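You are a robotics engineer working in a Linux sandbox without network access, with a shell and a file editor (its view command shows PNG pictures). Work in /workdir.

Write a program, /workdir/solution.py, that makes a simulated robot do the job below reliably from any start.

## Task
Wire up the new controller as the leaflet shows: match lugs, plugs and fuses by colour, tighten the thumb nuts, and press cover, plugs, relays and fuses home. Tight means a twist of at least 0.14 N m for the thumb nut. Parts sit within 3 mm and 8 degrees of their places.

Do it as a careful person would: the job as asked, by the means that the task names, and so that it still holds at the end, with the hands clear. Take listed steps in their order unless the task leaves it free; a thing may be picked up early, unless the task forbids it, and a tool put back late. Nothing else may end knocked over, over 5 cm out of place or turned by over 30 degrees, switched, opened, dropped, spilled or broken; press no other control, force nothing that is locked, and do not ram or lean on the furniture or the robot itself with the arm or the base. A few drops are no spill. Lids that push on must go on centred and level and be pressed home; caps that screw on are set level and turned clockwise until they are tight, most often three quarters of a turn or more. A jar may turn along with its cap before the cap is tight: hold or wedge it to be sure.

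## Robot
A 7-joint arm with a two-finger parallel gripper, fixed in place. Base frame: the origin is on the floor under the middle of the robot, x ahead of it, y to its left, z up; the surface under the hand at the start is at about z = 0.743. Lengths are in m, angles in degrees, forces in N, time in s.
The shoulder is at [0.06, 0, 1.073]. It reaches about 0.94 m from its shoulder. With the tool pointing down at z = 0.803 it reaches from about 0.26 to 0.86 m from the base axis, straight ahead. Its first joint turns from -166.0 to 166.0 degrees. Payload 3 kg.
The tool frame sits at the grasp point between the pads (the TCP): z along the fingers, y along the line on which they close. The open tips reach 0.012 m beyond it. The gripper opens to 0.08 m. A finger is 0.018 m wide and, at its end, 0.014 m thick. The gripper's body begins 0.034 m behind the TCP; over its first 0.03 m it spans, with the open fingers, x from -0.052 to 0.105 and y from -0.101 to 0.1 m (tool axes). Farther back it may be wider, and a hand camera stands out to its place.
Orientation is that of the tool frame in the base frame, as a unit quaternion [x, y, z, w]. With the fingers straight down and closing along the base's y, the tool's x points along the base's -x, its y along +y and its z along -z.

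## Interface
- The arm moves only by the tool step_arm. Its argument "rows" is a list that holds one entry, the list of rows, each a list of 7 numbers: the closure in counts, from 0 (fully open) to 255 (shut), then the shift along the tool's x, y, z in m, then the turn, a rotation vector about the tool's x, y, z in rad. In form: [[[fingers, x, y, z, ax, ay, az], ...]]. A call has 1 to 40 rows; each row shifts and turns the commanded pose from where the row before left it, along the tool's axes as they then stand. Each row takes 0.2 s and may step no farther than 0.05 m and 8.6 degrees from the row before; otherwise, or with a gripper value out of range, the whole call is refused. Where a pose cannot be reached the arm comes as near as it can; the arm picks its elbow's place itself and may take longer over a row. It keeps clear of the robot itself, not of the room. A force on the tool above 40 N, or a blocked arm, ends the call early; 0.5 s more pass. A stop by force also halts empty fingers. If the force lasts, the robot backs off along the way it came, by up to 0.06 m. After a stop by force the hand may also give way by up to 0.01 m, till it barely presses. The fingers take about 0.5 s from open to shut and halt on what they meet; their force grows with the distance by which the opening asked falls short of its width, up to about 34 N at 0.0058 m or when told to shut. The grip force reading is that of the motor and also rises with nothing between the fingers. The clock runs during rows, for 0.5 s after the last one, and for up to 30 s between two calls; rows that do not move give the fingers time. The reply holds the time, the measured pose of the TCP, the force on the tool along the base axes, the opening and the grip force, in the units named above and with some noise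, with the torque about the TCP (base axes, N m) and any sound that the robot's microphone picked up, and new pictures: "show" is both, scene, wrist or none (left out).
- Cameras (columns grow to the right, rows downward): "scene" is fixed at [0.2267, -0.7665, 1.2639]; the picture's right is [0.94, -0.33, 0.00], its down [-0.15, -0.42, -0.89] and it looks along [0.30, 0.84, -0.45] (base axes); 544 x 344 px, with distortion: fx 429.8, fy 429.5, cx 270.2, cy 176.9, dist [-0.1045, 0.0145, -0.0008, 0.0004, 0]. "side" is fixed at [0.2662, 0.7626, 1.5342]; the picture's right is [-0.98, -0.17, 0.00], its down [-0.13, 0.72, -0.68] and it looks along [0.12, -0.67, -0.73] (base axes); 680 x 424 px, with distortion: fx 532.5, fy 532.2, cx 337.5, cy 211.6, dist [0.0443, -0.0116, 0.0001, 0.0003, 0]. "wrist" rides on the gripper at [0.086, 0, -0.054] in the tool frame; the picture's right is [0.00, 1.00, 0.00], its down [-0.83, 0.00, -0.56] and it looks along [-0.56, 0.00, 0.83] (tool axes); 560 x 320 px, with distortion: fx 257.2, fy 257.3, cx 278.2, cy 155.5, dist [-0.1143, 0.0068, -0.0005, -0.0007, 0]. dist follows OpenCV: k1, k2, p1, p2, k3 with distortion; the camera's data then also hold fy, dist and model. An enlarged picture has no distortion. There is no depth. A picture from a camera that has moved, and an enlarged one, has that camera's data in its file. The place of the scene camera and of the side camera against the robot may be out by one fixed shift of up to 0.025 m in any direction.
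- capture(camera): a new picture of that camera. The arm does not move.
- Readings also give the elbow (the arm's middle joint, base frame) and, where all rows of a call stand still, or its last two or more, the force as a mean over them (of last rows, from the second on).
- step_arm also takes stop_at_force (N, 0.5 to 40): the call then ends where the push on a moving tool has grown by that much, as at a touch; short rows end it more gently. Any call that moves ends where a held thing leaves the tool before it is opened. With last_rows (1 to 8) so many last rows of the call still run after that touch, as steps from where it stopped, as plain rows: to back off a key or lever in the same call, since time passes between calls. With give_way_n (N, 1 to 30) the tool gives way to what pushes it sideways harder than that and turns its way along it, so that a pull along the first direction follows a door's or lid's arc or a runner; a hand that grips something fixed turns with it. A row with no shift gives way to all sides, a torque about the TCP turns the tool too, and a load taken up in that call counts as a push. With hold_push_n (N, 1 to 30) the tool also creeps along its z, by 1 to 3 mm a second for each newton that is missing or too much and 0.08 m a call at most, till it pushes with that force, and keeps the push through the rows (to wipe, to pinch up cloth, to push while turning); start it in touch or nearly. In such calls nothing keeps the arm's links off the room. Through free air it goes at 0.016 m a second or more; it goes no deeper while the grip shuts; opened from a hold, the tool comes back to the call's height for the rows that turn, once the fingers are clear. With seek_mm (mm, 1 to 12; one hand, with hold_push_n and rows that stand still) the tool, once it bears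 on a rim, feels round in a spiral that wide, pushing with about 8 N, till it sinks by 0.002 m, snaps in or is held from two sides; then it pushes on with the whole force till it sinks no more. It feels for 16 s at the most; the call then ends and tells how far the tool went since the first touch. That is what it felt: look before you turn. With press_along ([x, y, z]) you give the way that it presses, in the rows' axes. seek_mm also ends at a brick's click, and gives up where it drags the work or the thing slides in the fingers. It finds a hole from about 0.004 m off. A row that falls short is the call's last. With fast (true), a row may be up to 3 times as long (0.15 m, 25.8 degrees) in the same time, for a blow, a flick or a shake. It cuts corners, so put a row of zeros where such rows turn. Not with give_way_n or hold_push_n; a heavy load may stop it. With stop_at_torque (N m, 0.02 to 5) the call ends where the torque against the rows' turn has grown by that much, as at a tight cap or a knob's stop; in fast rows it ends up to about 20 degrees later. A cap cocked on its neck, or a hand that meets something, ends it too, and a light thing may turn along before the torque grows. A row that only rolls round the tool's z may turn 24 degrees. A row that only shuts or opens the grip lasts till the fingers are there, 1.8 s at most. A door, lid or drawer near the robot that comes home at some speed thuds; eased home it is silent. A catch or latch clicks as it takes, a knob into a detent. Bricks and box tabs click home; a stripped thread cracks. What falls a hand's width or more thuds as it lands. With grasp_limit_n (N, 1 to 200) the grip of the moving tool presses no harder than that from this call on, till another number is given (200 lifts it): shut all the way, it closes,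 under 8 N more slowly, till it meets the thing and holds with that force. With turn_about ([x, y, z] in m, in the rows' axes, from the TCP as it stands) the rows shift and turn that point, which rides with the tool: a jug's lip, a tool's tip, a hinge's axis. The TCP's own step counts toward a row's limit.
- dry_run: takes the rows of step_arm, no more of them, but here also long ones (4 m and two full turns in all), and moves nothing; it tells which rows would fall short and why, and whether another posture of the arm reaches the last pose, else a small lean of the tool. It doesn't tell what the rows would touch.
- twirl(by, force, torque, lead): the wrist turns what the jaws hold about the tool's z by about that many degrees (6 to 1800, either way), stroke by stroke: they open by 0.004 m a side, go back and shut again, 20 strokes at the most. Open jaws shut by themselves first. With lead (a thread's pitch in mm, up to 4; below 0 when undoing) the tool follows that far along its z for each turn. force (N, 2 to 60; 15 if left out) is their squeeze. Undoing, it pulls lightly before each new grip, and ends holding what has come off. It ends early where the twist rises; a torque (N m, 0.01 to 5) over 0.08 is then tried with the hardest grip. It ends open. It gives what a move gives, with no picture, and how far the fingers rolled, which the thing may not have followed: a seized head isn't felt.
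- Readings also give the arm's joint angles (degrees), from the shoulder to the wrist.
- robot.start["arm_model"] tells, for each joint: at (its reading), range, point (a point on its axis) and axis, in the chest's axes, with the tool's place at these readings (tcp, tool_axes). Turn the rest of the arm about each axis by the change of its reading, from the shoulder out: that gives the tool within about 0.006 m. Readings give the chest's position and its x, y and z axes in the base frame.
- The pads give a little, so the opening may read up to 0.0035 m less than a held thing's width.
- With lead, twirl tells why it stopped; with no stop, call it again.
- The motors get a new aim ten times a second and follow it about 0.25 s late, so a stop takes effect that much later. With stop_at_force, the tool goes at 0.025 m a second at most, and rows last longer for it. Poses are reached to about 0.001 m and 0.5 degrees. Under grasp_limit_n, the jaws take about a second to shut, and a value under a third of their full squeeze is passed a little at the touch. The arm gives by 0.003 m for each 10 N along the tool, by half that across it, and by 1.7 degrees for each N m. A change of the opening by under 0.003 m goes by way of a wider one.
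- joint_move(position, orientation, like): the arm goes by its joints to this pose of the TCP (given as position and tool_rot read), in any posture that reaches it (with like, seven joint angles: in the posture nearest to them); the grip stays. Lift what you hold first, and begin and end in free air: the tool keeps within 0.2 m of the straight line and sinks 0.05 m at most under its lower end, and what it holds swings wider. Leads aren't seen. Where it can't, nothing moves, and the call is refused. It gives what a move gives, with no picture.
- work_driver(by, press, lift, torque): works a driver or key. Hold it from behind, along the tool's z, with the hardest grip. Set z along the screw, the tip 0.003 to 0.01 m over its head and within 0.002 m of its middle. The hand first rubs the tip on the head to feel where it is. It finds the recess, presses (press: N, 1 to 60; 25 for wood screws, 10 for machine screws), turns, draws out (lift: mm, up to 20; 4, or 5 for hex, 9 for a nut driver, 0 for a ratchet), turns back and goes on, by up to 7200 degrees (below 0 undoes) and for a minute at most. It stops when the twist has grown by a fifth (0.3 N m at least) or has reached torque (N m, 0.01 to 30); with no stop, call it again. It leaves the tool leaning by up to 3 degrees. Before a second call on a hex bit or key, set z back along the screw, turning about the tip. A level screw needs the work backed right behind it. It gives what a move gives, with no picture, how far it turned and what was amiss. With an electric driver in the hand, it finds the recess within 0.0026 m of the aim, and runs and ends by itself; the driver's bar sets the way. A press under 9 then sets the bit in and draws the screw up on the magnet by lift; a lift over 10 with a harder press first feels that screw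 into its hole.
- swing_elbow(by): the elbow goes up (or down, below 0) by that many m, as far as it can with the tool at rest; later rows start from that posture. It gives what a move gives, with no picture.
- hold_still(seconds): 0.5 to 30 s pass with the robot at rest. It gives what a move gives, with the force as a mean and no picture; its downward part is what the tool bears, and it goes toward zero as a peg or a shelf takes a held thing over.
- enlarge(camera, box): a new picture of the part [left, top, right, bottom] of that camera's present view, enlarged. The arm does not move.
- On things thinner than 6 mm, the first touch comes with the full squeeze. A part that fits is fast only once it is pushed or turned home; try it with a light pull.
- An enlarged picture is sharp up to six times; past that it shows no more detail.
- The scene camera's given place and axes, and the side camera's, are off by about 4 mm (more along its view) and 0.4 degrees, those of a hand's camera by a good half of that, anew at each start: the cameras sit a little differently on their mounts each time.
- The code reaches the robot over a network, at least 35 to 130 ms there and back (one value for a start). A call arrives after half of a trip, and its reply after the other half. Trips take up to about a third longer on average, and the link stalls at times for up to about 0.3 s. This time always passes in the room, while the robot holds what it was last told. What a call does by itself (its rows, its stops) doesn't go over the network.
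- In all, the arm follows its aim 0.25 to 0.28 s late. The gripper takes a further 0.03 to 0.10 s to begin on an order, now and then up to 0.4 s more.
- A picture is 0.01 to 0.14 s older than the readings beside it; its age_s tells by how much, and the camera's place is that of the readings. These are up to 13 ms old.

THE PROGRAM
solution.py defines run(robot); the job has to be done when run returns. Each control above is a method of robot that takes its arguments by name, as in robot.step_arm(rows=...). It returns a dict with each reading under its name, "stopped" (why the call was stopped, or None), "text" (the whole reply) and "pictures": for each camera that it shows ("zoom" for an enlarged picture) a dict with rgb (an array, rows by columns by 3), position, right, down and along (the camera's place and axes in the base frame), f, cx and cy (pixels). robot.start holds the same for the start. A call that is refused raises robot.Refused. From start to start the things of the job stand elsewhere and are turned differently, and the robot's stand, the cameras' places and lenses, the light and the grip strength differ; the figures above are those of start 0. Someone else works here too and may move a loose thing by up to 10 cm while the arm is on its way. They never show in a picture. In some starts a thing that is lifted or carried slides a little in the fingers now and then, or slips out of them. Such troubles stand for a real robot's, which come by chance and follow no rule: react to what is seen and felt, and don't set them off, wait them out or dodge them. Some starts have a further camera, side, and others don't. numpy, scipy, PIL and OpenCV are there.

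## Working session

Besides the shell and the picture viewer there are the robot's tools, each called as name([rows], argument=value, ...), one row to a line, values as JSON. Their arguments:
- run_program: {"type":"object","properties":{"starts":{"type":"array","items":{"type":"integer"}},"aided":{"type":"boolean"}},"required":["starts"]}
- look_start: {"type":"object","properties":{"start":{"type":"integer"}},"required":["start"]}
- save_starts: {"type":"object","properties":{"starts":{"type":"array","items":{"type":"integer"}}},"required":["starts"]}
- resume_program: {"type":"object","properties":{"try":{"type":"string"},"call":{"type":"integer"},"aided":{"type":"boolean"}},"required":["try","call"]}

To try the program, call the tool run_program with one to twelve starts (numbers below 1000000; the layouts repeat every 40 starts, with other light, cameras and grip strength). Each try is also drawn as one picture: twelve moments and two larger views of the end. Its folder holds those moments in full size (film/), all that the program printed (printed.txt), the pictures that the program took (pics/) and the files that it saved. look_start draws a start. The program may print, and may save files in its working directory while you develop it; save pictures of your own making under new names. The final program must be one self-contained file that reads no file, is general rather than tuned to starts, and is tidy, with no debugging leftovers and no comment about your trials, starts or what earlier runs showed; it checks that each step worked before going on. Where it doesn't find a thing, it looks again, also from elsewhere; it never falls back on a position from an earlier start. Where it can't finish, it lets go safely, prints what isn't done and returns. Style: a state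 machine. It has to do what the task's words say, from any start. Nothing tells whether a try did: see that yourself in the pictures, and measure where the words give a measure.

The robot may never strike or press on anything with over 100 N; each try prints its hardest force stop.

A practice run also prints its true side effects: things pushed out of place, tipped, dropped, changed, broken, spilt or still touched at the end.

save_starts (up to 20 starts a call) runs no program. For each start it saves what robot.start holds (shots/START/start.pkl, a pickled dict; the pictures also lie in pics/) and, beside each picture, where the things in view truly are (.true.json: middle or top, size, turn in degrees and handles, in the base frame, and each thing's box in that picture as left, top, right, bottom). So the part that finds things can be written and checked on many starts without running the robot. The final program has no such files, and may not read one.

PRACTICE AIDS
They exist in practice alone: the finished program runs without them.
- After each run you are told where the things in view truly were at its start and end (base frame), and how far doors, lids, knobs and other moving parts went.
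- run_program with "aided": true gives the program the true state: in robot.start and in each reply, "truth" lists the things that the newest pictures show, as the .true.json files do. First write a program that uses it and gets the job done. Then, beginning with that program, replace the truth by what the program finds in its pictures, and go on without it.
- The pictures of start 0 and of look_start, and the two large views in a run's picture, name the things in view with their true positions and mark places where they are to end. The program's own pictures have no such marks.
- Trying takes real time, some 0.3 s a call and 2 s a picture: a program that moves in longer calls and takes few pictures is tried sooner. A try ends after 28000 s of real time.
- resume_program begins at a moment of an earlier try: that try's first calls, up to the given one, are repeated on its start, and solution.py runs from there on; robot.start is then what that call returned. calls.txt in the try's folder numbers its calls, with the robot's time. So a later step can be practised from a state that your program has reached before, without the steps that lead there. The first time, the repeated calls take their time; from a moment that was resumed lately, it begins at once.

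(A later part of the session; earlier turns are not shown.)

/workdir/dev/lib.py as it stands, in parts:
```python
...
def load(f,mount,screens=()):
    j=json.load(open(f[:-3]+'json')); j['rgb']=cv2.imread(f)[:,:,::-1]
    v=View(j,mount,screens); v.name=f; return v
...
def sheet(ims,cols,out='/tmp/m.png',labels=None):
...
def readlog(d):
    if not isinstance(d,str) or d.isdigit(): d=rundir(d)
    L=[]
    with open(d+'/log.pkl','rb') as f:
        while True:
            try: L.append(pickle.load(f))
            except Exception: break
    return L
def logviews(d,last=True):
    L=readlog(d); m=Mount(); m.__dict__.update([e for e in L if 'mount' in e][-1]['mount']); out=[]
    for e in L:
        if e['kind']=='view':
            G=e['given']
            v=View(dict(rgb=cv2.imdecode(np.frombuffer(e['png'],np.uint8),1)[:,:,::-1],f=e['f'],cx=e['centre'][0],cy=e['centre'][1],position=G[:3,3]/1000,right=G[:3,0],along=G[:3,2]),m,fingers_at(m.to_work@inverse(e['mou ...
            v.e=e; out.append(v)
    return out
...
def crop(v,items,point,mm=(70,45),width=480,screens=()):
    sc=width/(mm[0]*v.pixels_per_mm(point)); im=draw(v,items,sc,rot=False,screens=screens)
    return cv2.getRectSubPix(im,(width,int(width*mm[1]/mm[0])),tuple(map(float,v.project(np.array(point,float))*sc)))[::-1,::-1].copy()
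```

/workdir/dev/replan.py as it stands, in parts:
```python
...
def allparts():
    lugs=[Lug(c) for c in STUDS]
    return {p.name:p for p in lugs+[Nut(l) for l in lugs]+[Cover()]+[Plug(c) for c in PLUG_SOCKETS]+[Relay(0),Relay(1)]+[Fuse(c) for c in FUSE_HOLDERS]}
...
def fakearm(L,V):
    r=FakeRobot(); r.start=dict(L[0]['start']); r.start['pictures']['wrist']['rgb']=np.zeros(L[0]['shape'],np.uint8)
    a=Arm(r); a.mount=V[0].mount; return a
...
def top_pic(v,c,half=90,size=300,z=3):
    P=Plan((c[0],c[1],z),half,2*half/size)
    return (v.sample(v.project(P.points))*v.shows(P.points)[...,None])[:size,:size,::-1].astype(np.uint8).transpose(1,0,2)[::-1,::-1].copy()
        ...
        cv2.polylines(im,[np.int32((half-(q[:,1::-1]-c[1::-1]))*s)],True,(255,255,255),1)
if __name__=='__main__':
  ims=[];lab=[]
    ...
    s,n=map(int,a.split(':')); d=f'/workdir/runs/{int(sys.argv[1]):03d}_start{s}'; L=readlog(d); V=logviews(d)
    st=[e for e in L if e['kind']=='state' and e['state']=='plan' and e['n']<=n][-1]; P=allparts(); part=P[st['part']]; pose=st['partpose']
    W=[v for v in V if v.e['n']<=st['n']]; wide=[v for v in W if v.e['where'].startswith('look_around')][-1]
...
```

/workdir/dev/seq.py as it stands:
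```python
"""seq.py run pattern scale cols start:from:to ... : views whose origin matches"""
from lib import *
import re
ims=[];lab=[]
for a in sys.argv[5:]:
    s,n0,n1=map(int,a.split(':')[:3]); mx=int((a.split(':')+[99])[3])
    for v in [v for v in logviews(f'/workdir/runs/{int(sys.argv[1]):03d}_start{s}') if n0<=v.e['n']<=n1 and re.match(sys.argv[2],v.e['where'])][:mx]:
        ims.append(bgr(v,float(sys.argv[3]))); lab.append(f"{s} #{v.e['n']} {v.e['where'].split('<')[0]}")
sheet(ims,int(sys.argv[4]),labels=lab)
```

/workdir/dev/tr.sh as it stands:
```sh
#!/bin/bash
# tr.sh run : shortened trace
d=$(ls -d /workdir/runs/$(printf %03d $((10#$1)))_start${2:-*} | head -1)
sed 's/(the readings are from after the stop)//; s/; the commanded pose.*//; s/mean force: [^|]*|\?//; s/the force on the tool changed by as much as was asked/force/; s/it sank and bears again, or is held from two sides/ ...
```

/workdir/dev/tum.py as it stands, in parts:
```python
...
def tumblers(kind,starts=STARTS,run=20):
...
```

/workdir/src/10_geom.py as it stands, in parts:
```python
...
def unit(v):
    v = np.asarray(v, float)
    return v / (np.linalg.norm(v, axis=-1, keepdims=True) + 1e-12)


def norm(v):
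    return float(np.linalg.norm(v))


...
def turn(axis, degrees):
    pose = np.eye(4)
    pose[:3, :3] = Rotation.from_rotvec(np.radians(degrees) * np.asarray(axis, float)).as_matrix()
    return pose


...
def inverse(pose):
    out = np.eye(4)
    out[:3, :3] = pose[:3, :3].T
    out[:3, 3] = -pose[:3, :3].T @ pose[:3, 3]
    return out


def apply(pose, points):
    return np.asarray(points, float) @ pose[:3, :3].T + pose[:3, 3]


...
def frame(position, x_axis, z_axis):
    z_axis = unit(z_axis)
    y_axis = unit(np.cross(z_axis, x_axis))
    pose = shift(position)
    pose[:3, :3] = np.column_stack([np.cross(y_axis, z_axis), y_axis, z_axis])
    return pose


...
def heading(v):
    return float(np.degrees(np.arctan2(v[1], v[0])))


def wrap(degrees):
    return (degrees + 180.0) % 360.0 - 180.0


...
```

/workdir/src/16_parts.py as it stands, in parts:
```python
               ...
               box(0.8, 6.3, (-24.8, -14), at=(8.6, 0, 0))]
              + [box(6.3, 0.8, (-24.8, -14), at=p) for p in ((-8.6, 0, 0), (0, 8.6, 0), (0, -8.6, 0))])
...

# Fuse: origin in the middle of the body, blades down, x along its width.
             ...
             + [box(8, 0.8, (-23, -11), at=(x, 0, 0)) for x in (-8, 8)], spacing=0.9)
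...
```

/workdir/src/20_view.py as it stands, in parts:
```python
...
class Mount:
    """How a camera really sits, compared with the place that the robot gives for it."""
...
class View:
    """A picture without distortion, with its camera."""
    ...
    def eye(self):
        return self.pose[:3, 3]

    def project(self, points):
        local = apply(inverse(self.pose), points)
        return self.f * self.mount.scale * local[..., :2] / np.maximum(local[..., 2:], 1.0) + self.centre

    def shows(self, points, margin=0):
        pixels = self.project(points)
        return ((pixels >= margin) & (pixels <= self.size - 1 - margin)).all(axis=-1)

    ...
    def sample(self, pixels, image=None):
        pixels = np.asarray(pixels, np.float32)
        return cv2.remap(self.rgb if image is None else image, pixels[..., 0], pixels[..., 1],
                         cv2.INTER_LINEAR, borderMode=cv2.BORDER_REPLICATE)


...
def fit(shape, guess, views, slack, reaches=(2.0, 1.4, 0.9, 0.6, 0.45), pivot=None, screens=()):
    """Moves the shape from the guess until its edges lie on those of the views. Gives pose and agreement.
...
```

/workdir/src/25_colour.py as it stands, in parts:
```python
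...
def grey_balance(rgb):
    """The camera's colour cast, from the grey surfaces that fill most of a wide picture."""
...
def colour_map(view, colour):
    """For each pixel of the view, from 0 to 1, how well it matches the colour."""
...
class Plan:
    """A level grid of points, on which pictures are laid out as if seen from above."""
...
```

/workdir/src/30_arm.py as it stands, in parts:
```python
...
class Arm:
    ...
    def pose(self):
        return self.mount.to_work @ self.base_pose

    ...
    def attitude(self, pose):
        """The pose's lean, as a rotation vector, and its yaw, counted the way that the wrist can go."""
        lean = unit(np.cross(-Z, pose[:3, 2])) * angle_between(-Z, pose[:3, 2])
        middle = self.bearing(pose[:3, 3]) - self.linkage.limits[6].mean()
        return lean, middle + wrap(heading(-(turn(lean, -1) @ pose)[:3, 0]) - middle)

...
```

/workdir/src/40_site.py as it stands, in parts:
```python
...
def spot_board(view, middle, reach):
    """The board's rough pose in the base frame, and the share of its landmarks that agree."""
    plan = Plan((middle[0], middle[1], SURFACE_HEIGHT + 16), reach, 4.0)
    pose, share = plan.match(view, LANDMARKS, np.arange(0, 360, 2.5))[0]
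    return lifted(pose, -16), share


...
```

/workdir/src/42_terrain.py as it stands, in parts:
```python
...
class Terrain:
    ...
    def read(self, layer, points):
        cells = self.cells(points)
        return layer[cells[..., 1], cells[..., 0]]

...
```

View /tmp/m.png

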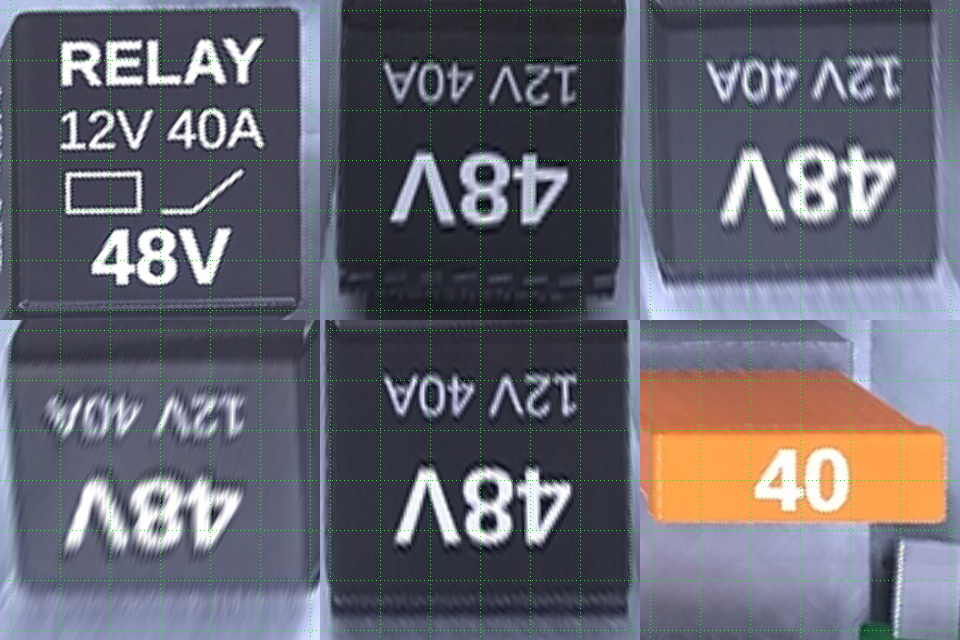

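```bash
cd /workdir && cat >> src/10_geom.py <<'EOF'


class Face:
    """A flat face, with lines of white lettering given as (from, to, half the length, share of white)."""

    def __init__(self, middle, up, size, lines=()):
        self.place = frame(middle, np.cross(up, middle), middle)
        u, v = np.meshgrid(*[np.arange(1.0 - extent / 2, extent / 2 - 0.75, 0.5) for extent in size])
        self.points = apply(self.place, np.dstack([u, v, 0 * u]))
        self.white = sum((share * ((v > low) & (v < high) & (np.abs(u) < half)) for low, high, half, share in lines), 0 * u)
EOF
python - <<'EOF'
import re
p='/workdir/src/16_parts.py'; s=open(p).read()
s=s.replace("""(0, -8.6, 0))])
""","""(0, -8.6, 0))])
RELAY_FACES = [Face(14.6 * Z, X, (28, 28), [(7.5, 12.2, 10, 0.5), (1.2, 5, 10, 0.25), (-5.3, -1.2, 9, 0.2), (-12.4, -6.9, 7, 0.55)]),
               Face(-14.2 * Z, X, (28, 28))] + [Face(middle, Z, (28, 28), [(6, 10.2, 9.5, 0.2), (-6.4, 0.9, 8.6, 0.45)])
                                                for middle in (15.2 * X, -15.2 * X, 14.1 * Y, -14.1 * Y)]
""")
s=s.rstrip('\n')+"""
FUSE_FACES = [Face(11 * Z, Y, (28, 8), [(-3, 3, 4.7, 0.55)]), Face(-11 * Z, Y, (28, 8))]
"""
open(p,'w').write(s)
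EOF
cat >> src/27_search.py <<'EOF'


def faces_view(face, pose, view):
    place = pose @ face.place
    return unit(view.eye - place[:3, 3]) @ place[:3, 2] > 0.25


def lettering_score(faces, pose, views):
    """From 0 to 1, how well the white on the faces lies where it should at this pose."""
    wanted, seen = [[0.0]], [[0.0]]
    for view, face in itertools.product(views, faces):
        if faces_view(face, pose, view):
            white = view.sample(view.project(apply(pose, face.points))).min(axis=2)
            white = np.maximum(white - np.percentile(white, 40), 0)
            seen.append(cv2.GaussianBlur(white, (0, 0), 2.5).ravel())
            wanted.append(cv2.GaussianBlur(face.white, (0, 0), 2.5).ravel())
    return float(unit(np.concatenate(wanted)) @ unit(np.concatenate(seen)))
EOF
cd dev && cat > t_tum3.py <<'EOF'
from tum import *
import time
P=allparts(); R=pickle.load(open('/tmp/tum1.pkl','rb')); res=[];ims=[];lab=[]
CUBE=[turn(v,1) for v in Rotation.create_group('O').as_rotvec(degrees=True)]
for k,(s,name,rough,wide,vs) in enumerate(tumblers('')):
    part=P[name]; t=time.time(); rel='relay' in name; faces=RELAY_FACES if rel else FUSE_FACES
    C=sorted([(lettering_score(faces,R[k]@w,vs),R[k]@w) for w in (CUBE if rel else [np.eye(4),turn(X,180)])],key=lambda c:-c[0])
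    F=[]
    for l,p in C[:4]:
        p,q=fit(part.shape,p,vs,(2,2,2,4,4,4),(2.0,1.4,0.9,0.6,0.45)); F.append((q,lettering_score(faces,p,vs),p))
    F.sort(key=lambda f:-f[0]-f[1]); pose=F[0][2]; res.append(pose)
    print(k,s,name[:5],' '.join(f'{q:.2f}/{l:.2f}' for q,l,_ in F[:3]),'z',np.round(pose[:3,2],1),round(time.time()-t,1))
    for v in vs[:2]: ims.append(crop(v,[(part.shape,pose)],pose[:3,3],(64,56),150)); lab.append(f'{k}')
pickle.dump(res,open('/tmp/tum3.pkl','wb'))
sheet(ims,10,labels=lab)
EOF
python t_tum3.py
```

```text
0 0 relay 0.75/0.94 0.75/0.88 0.43/0.52 z [0. 0. 1.] 0.2
1 0 relay 0.94/0.94 0.94/0.88 0.51/0.57 z [-0. -0.  1.] 0.2
2 0 green 0.43/0.08 0.32/0.00 z [-0.2  0.   1. ] 0.1
3 0 orang 0.79/0.97 0.38/0.00 z [-0.1 -0.8  0.5] 0.1
4 3 relay 0.68/0.94 0.67/0.88 0.46/0.53 z [-0. -0.  1.] 0.2
5 3 relay 0.69/0.86 0.59/0.85 0.63/0.76 z [ 1.   0.3 -0. ] 0.2
6 3 green 0.68/0.99 0.42/0.00 z [-0. -0.  1.] 0.1
7 3 orang 0.65/0.00 0.36/0.19 z [ 0.2  1.  -0.1] 0.1
8 4 relay 0.63/0.94 0.63/0.87 0.40/0.54 z [-0.1  0.   1. ] 0.2
9 4 relay 0.85/0.73 0.78/0.72 0.61/0.57 z [-0.6  0.8  0. ] 0.2
10 4 green 0.80/0.00 0.49/0.17 z [ 0.4  0.9 -0.1] 0.1
11 4 orang 0.80/0.00 0.37/0.16 z [-0.2  1.  -0.1] 0.1
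12 9 relay 0.73/0.93 0.73/0.87 0.43/0.52 z [-0. -0.  1.] 0.2
13 9 relay 0.68/0.93 0.68/0.87 0.44/0.52 z [ 0. -0.  1.] 0.2
14 9 green 0.79/0.00 0.38/0.19 z [-0.9  0.4 -0.2] 0.1
15 9 orang 0.73/0.00 0.37/0.18 z [ 0.3  1.  -0.1] 0.1
16 16 relay 0.70/0.93 0.70/0.88 0.48/0.53 z [ 0. -0.  1.] 0.2
17 16 relay 0.80/0.67 0.72/0.67 0.57/0.67 z [0.8 0.6 0. ] 0.2
18 16 green 0.81/0.37 0.43/0.16 z [-1.  -0.1  0. ] 0.1
19 16 orang 0.80/0.72 0.37/0.16 z [-0.8  0.6 -0.1] 0.1
20 18 relay 0.76/0.93 0.75/0.88 0.47/0.55 z [ 0. -0.  1.] 0.2
21 18 relay 0.27/0.42 0.21/0.45 0.19/0.43 z [-0.1 -0.6  0.8] 0.2
22 18 green 0.73/0.99 0.33/0.00 z [ 0. -0.  1.] 0.1
23 18 orang 0.62/0.99 0.35/0.00 z [0. 0. 1.] 0.1
24 19 relay 0.80/0.95 0.80/0.89 0.53/0.52 z [-0. -0.  1.] 0.2
25 19 relay 0.81/0.84 0.70/0.83 0.56/0.75 z [ 1.   0.3 -0. ] 0.2
26 19 green 0.84/0.90 0.37/0.00 z [-0.3  0.9  0. ] 0.1
27 19 orang 0.77/0.99 0.42/0.00 z [-0. -0.  1.] 0.0
28 22 relay 0.76/0.94 0.75/0.89 0.47/0.52 z [-0. -0.  1.] 0.2
29 22 relay 0.87/0.79 0.78/0.78 0.61/0.66 z [0.9 0.3 0. ] 0.2
30 22 green 0.80/0.89 0.43/0.00 z [-0.1 -1.   0. ] 0.1
31 22 orang 0.81/0.99 0.38/0.00 z [-0.  0.  1.] 0.1
32 29 relay 0.83/0.68 0.71/0.68 0.59/0.54 z [-0. -0. -1.] 0.2
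33 29 relay 0.75/0.69 0.66/0.69 0.62/0.56 z [ 0. -0. -1.] 0.2
34 29 green 0.74/0.99 0.37/0.00 z [ 0.  -1.   0.1] 0.1
35 29 orang 0.75/0.99 0.37/0.00 z [0. 0. 1.] 0.1
36 30 relay 0.75/0.93 0.74/0.87 0.43/0.54 z [ 0. -0.  1.] 0.2
37 30 relay 0.77/0.67 0.70/0.67 0.57/0.58 z [ 0.9  0.3 -0. ] 0.2
38 30 green 0.68/0.61 0.39/0.00 z [1.  0.1 0. ] 0.1
39 30 orang 0.74/0.99 0.39/0.00 z [-0.  0.  1.] 0.1
```

View /tmp/m.png

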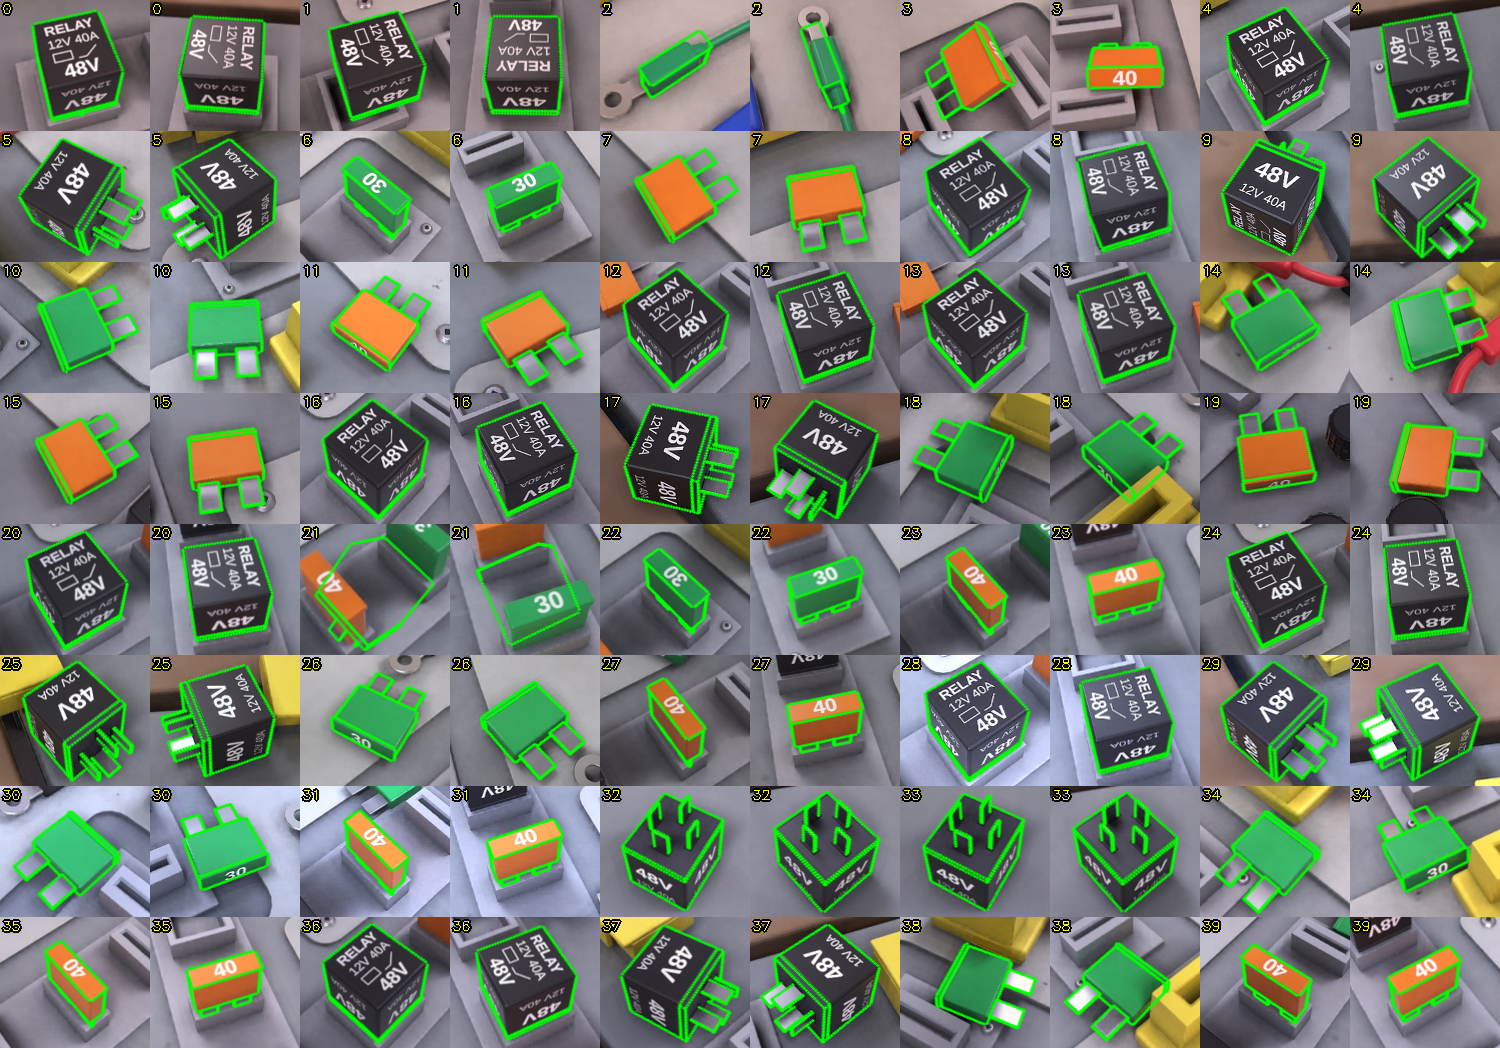

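```bash
cd /workdir/dev && ./tr.sh 20 0 | awk '/#6[0-9] /,/#86 /' | cut -c1-230 | tail -22; python seq.py 20 'pose_in|turned|pick_up' 0.5 5 0:60:100 16:100:150 29:105:125 19:103:121
```

```text
 #71 view 28 pick_up at [97. 198. 6.]
 fit pick_up q0.83 at[96.6 189.8 5.7] moved[-0.4 -0.3 0.1 0.1 -0.6 -0.2]
 fit pick_up q0.77 at[96.7 189.9 6.5] moved[0.1 0.1 0.8 -1.4 -1.2 -0.2]
 #72 t128 settle<pick_up p[98. 180.4 30.1] y93 l1 d[0.9 -0.7 -0.9] F[0.6 0.2 -0.5] w19.8/0 
 #73 t129 settle<pick_up p[96.8 181. 31.5] y93 l1 d[-0.3 -0.1 0.4] F[-0.7 0.3 0.1] w19.8/0 
 #74 t131 touch<pick_up p[97.9 181.1 14.7] y93 l1 d[0.8 0.1 -0.2] F[-0.6 0.4 0.1] w19.8/0 
 #75 t132 pick_up p[97.9 181.1 14.6] y93 l1 d[0.8 0.1 -0.3] F[-0.5 -0.1 0.4] w11.0/34 
 #76 t134 pick_up p[97.6 180.6 60.1] y93 l1 d[0.5 -0.5 0.2] F[-0.9 -0.6 -0.4] w11.0/34 
 #77 t137 travel<carry p[36. -42.1 50.2] y180 l0 d[0.6 -0.1 0. ] F[-0.3 -0.3 -0.8] w11.0/34 
 #78 view 29 pose_in_hand<carry at [19. -42. 42.]
 fit pose_in_hand q0.79 at[27.5 -42.2 42.2] moved[0.3 -0.1 -0. -0.3 0.8 -1.4]
== put_in blue lug (after call 78, cpu 6)
 #79 t138 settle<install p[36. -41.7 39.1] y181 l1 d[1.1 0. 0.7] F[-0. -0.7 0.7] w11.0/34 
 #80 t140 settle<install p[35. -41.4 38.2] y181 l1 d[0.1 0.3 -0.2] F[0.1 0.3 0.9] w11.0/34 
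 #81 t152 seek<install p[35. -41.2 38.2] y181 l1 d[0. 0. 0.] F[-0.3 -0.8 -0.9] w10.9/34 out of reach, approached as far as the arm can: row 2, 3, 4, 5, 6, 7, 8 (row 2: joint 3, 7 at its end (1 is at the shoulder); short by 0.0 m a
 #82 t165 seek<install p[35. -41.2 38.2] y181 l1 d[0. 0. 0.] F[-0.1 -0.7 0.1] w10.9/35 out of reach, approached as far as the arm can: row 2, 3, 4, 5, 6, 7, 8 (row 2: joint 3, 7 at its end (1 is at the shoulder); short by 0.0 m an
blue lug: the ring does not go over the stud
 #83 t166 let_go<_rec p[35. -41.2 38.2] y181 l1 d[0. 0. 0.] F[-0.3 -0.3 0.1] w19.2/0 
 #84 t168 let_go<_rec p[34.8 -41. 67. ] y181 l1 d[-0.2 0.2 -1.2] F[-0.7 -0.2 -0.5] w19.2/0 
== search blue lug (after call 84, cpu 6)
 #85 t174 travel<look_around p[29.5 189.8 236.1] y0 l3 d[-2.1 -0.3 -0.1] F[0.1 0.3 0.3] w19.2/0 
 #86 view 30 look_around<search at [97. 190. 5.]
```

View /tmp/m.png

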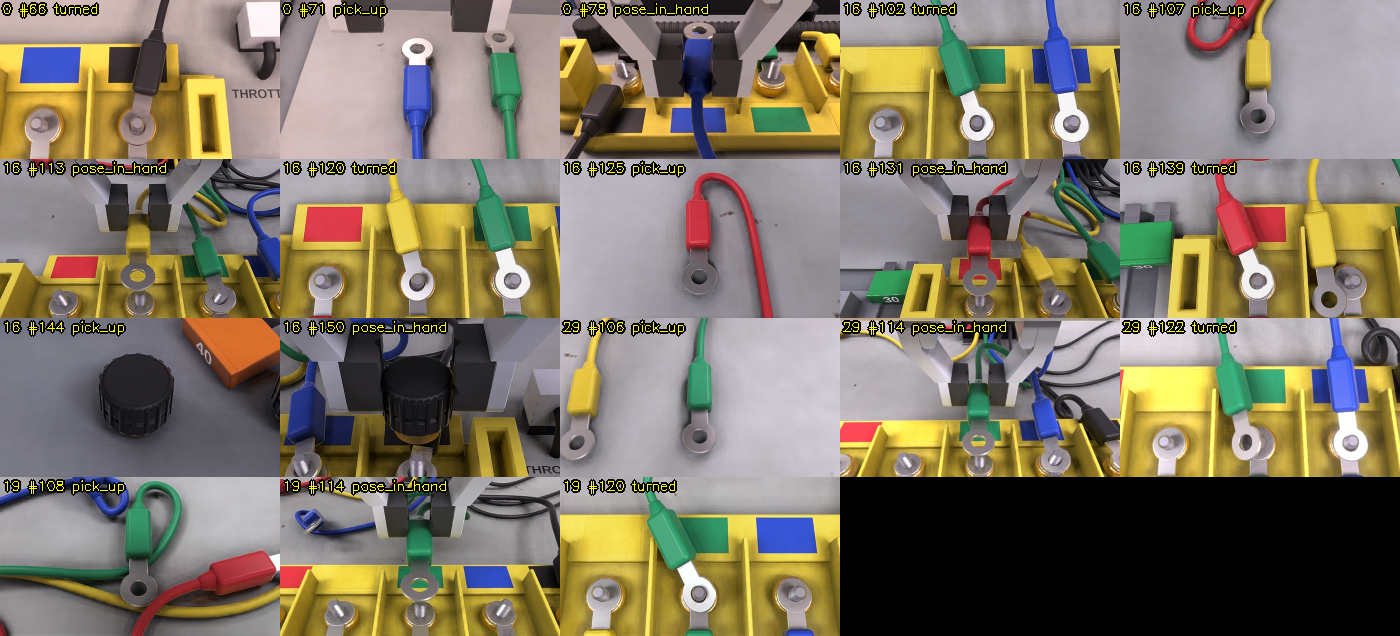

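```bash
cd /workdir/dev && cat > t_wire.py <<'EOF'
from replan import *
OUTLET=np.array([178.,-20,3])
def trace(view,colour,pose):
    image=cv2.GaussianBlur(colour_map(view,colour),(0,0),1.0)
    path=apply(pose,[[(-17,0,0)]]); head=np.array([heading(-pose[:3,0])]); score=np.zeros(1)
    bends=np.array([-40,-24,-12,-4,4,12,24,40.]); best=(-1e9,None,None)
    for _ in range(100):
        head=(head[:,None]+bends).ravel(); path=np.repeat(path,len(bends),0)
        tip=path[:,-1]+4*np.column_stack([np.cos(np.radians(head)),np.sin(np.radians(head)),0*head])
        fresh=np.linalg.norm(path-tip[:,None],axis=2).min(1)>3.5
        score=(score[:,None]-(bends/50)**2).ravel()+view.sample(view.project(tip[None]),image)[0]*fresh*view.shows(tip)-0.35
        o=np.argsort(-score); _,i=np.unique(np.rint(np.column_stack([tip[o,:2]/2,head[o]/15])),axis=0,return_index=True); k=o[np.sort(i)[:300]]
        path=np.concatenate([path,tip[:,None]],1)[k]; head=head[k]; score=score[k]
        if score[0]>best[0]: best=(score[0],path[0],head[0])
        if norm((path[0,-1]-OUTLET)[:2])<50: break
    return best
if __name__=='__main__':
  ims=[];lab=[];data=[]
  for s in [0,3,4,9,16,18,19,22,29,30]:
    d=f'/workdir/runs/020_start{s}'; L=readlog(d); V=logviews(d); P=allparts(); out=[]
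    for k,st in enumerate(L):
        if st['kind']=='state' and st['state']=='plan' and 'lug' in st['part']:
            part=P[st['part']]; pose=st['partpose']; wide=[v for v in V if v.e['n']<=st['n'] and v.e['where'].startswith('look_around')][-1]
            sc,path,h=trace(wide,part.colour,pose)
            back=heading(OUTLET-path[-1]); need=h-heading(-pose[:3,0])+wrap(back-h)-back
            nx=[e for e in L[k+1:] if e['kind']=='state'][:4]; did=None; roll=None
            if [e['state'] for e in nx[:3]]==['pick_up','carry','put_in']:
                arm=fakearm(L,V); y=[arm.attitude([e for e in L if e['kind']=='move' and e['n']<=q['n']][-1]['pose'])[1] for q in nx[1:3]]; did=round(y[1]-y[0])
            out.append(f"{part.colour[:3]} h{heading(pose[:3,0]):.0f} need{need:.0f} did{did}")
            if s in (3,9,16,19,29,30):
                c=np.array([150,120,0.]); im=top_pic(wide,c,170,230)
                cv2.polylines(im,[np.int32((170-(path[:,1::-1]-c[1::-1]))*230/340)],False,(255,0,255),1); ims.append(im); lab.append(f'{s} {part.colour} {need:.0f}')
    print(s,' | '.join(out))
  keep=[i for i in range(len(lab)) if i==0 or lab[i].split()[:2]!=lab[i-1].split()[:2]]
  sheet([ims[i] for i in keep],5,labels=[lab[i] for i in keep])
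EOF
python t_wire.py
```

```text
0 bla h91 need89 did89 | blu h93 need87 did87 | gre h90 need90 did90 | yel h90 need90 did90 | red h65 need115 did115 | whi h-92 need-88 did-88 | ora h-91 need-89 did-89 | pur h-89 need-91 did-91
3 bla h90 need90 did89 | blu h84 need96 did96 | gre h91 need89 did89 | yel h76 need104 did104 | red h93 need-993 didNone | red h88 need-268 didNone | whi h-95 need-85 did-85 | ora h-85 need-95 did-95 | pur h-93 need-87 did-87
4 bla h90 need90 did90 | blu h90 need90 did90 | gre h86 need94 did95 | yel h91 need89 did89 | red h69 need111 did111 | whi h-96 need-84 did-84 | ora h-91 need-89 did-89 | pur h-82 need-98 didNone | pur h-83 need-97 didNone
9 bla h96 need84 did84 | blu h85 need95 did95 | gre h91 need89 did89 | yel h86 need94 didNone | yel h86 need94 didNone | red h-106 need-74 didNone | red h-105 need-75 didNone | whi h-89 need-91 did-91 | ora h-97 need-83 did-83 | pur h-89 need-91 did-91
16 bla h93 need87 did86 | blu h89 need91 did91 | gre h87 need93 did93 | yel h84 need96 did96 | red h-117 need-63 did-63 | whi h-97 need-83 did-83 | ora h-90 need-90 did-89 | pur h-85 need-95 did-94
18 bla h88 need92 did91 | blu h94 need86 did85 | gre h89 need91 did92 | yel h67 need113 did113 | red h67 need113 didNone | red h67 need113 didNone | whi h-94 need-86 did-86 | ora h-92 need-88 didNone | ora h-92 need-88 did-88 | pur h-84 need-96 did-96
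19 bla h94 need86 did86 | blu h-161 need341 didNone | blu h-158 need338 didNone | gre h-6 need-174 did-174 | gre h174 need6 didNone | yel h85 need95 did95 | red h173 need7 didNone | red h172 need8 did9 | whi h-104 need-76 did-76 | ora h-89 need-91 did-91 | pur h-87 need-93 did-93
22 bla h83 need97 did97 | blu h84 need96 did95 | gre h96 need84 did83 | yel h143 need37 did37 | red h-124 need-56 did-56 | whi h-93 need-87 did-87 | ora h-87 need-93 did-93 | pur h-94 need-86 did-86
29 bla h-113 need293 didNone | bla h-114 need294 did-66 | blu h92 need88 did88 | gre h92 need88 did88 | yel h98 need82 did82 | red h140 need40 did40 | whi h-95 need-85 did-84 | ora h-94 need-86 did-86 | pur h-91 need-89 did-89
30 bla h-65 need245 didNone | bla h-65 need245 didNone | blu h90 need90 did90 | gre h90 need90 did90 | yel h98 need82 did82 | red h-173 need-7 did-7 | whi h-90 need-90 didNone | whi h-90 need-90 didNone | ora h-89 need-91 didNone | ora h-89 need-91 didNone | pur h-87 need-93 did-93
```

View /tmp/m.png

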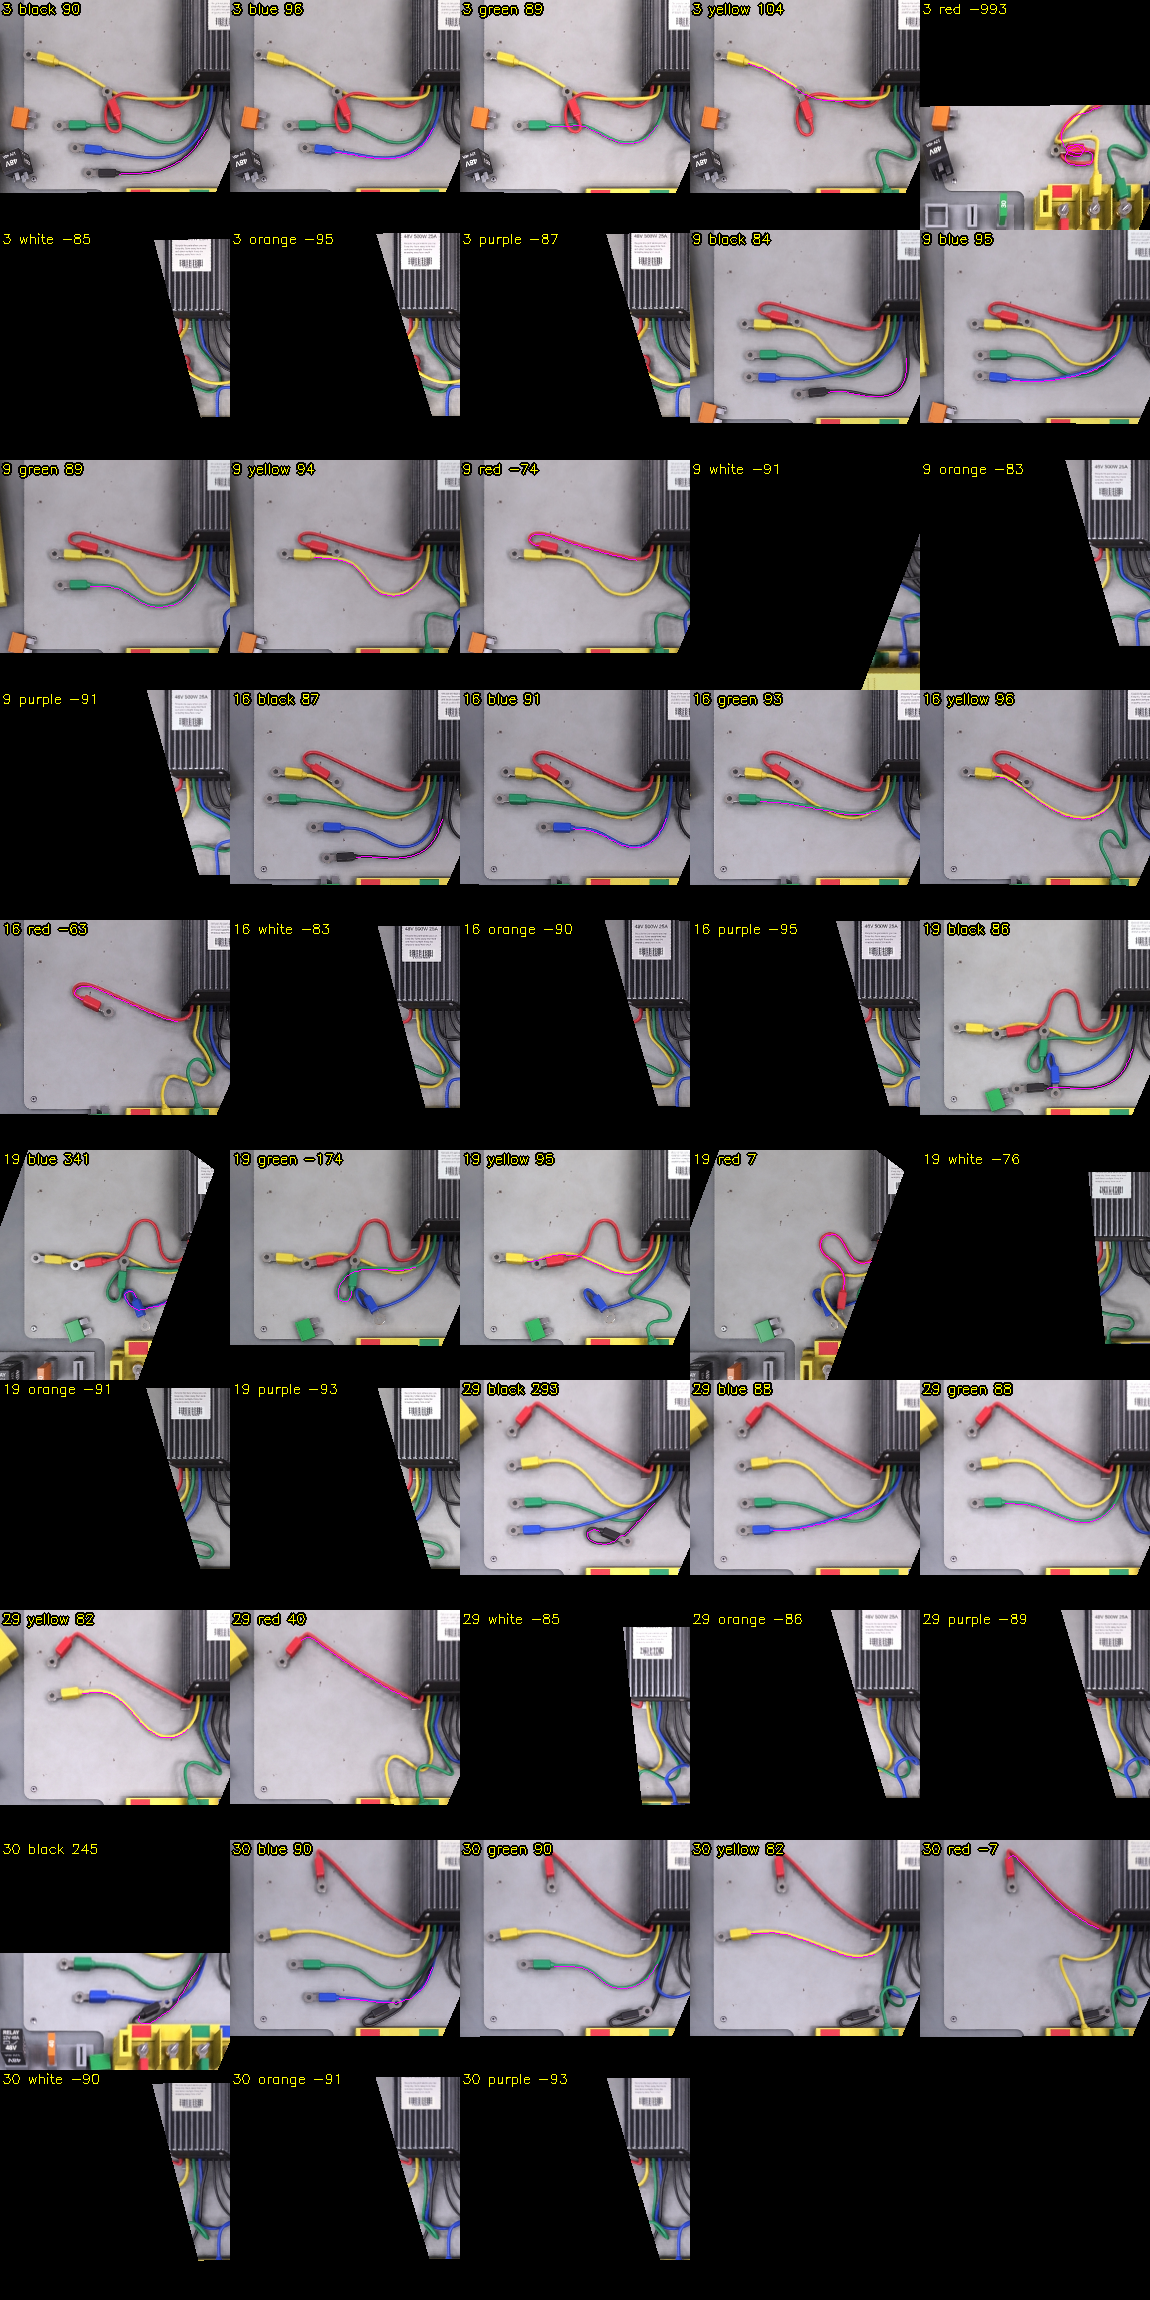

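```bash
cd /workdir/dev && cat stats.py | head -12; ls ../shots | wc -l; ls ../shots/5/pics; cat > t_lugs40.py <<'EOF'
from lib import *
ims=[];lab=[]
for s in range(40):
    st=pickle.load(open(f'/workdir/shots/{s}/start.pkl','rb')); best=None
    for n in ('side','scene'):
        if n in st['pictures']:
            v=View(st['pictures'][n],Mount()); v.mount.cast=grey_balance(v.rgb); p,sh=spot_board(v,(0,0),1000)
            if best is None and sh>0.6: best=(v,p)
    v,p=best; v.mount.to_work=inverse(p)
    w=View(st['pictures']['wrist'],v.mount)
    c=(170,130,3)
    P=Plan(c,150,300/186)
    if w.shows(P.points).mean()>0.85 and w.project(np.array(c,float))[1]<200: v=w
    ims.append((v.sample(v.project(P.points))*v.shows(P.points)[...,None])[:186,:186,::-1].astype(np.uint8).transpose(1,0,2)[::-1,::-1].copy()); lab.append(s)
sheet(ims,8,labels=lab)
EOF
python t_lugs40.py
```

```text
import json,glob,pickle,collections,numpy as np
for s in range(40):
    th={}
    for f in glob.glob(f'shots/{s}/pics/*.true.json'):
        for t in json.load(open(f))['things']:
            th[(t['name'],tuple(t.get('centre',t.get('top'))))]=t
    d=pickle.load(open(f'shots/{s}/start.pkl','rb'))
    pl=[t for k,t in th.items() if 'plug' in k[0]]
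    w=d['pictures']['wrist']
    print(s,len(th),len(d['pictures']),np.round(d['position'],2),'yaw',round(np.mean([t['yaw'] for t in pl])),np.round(np.mean([t['centre'][:2] for t in pl],0),2),'rel',[(t['tilt'],t['centre'][2]) for k,t in th.items() if 'relay' in k[0]],'odd',[(k[0][:6],t['tilt'],t['centre'][2]) for k,t in th.items() if 'relay' not in k[0] and 'plug' not in k[0] and t['tilt']>2],w['rgb'].shape[:2],w['f'])
40
000_scene.json
000_scene.png
000_scene.true.json
000_side.json
000_side.png
000_side.true.json
000_wrist.json
000_wrist.png
000_wrist.true.json
```

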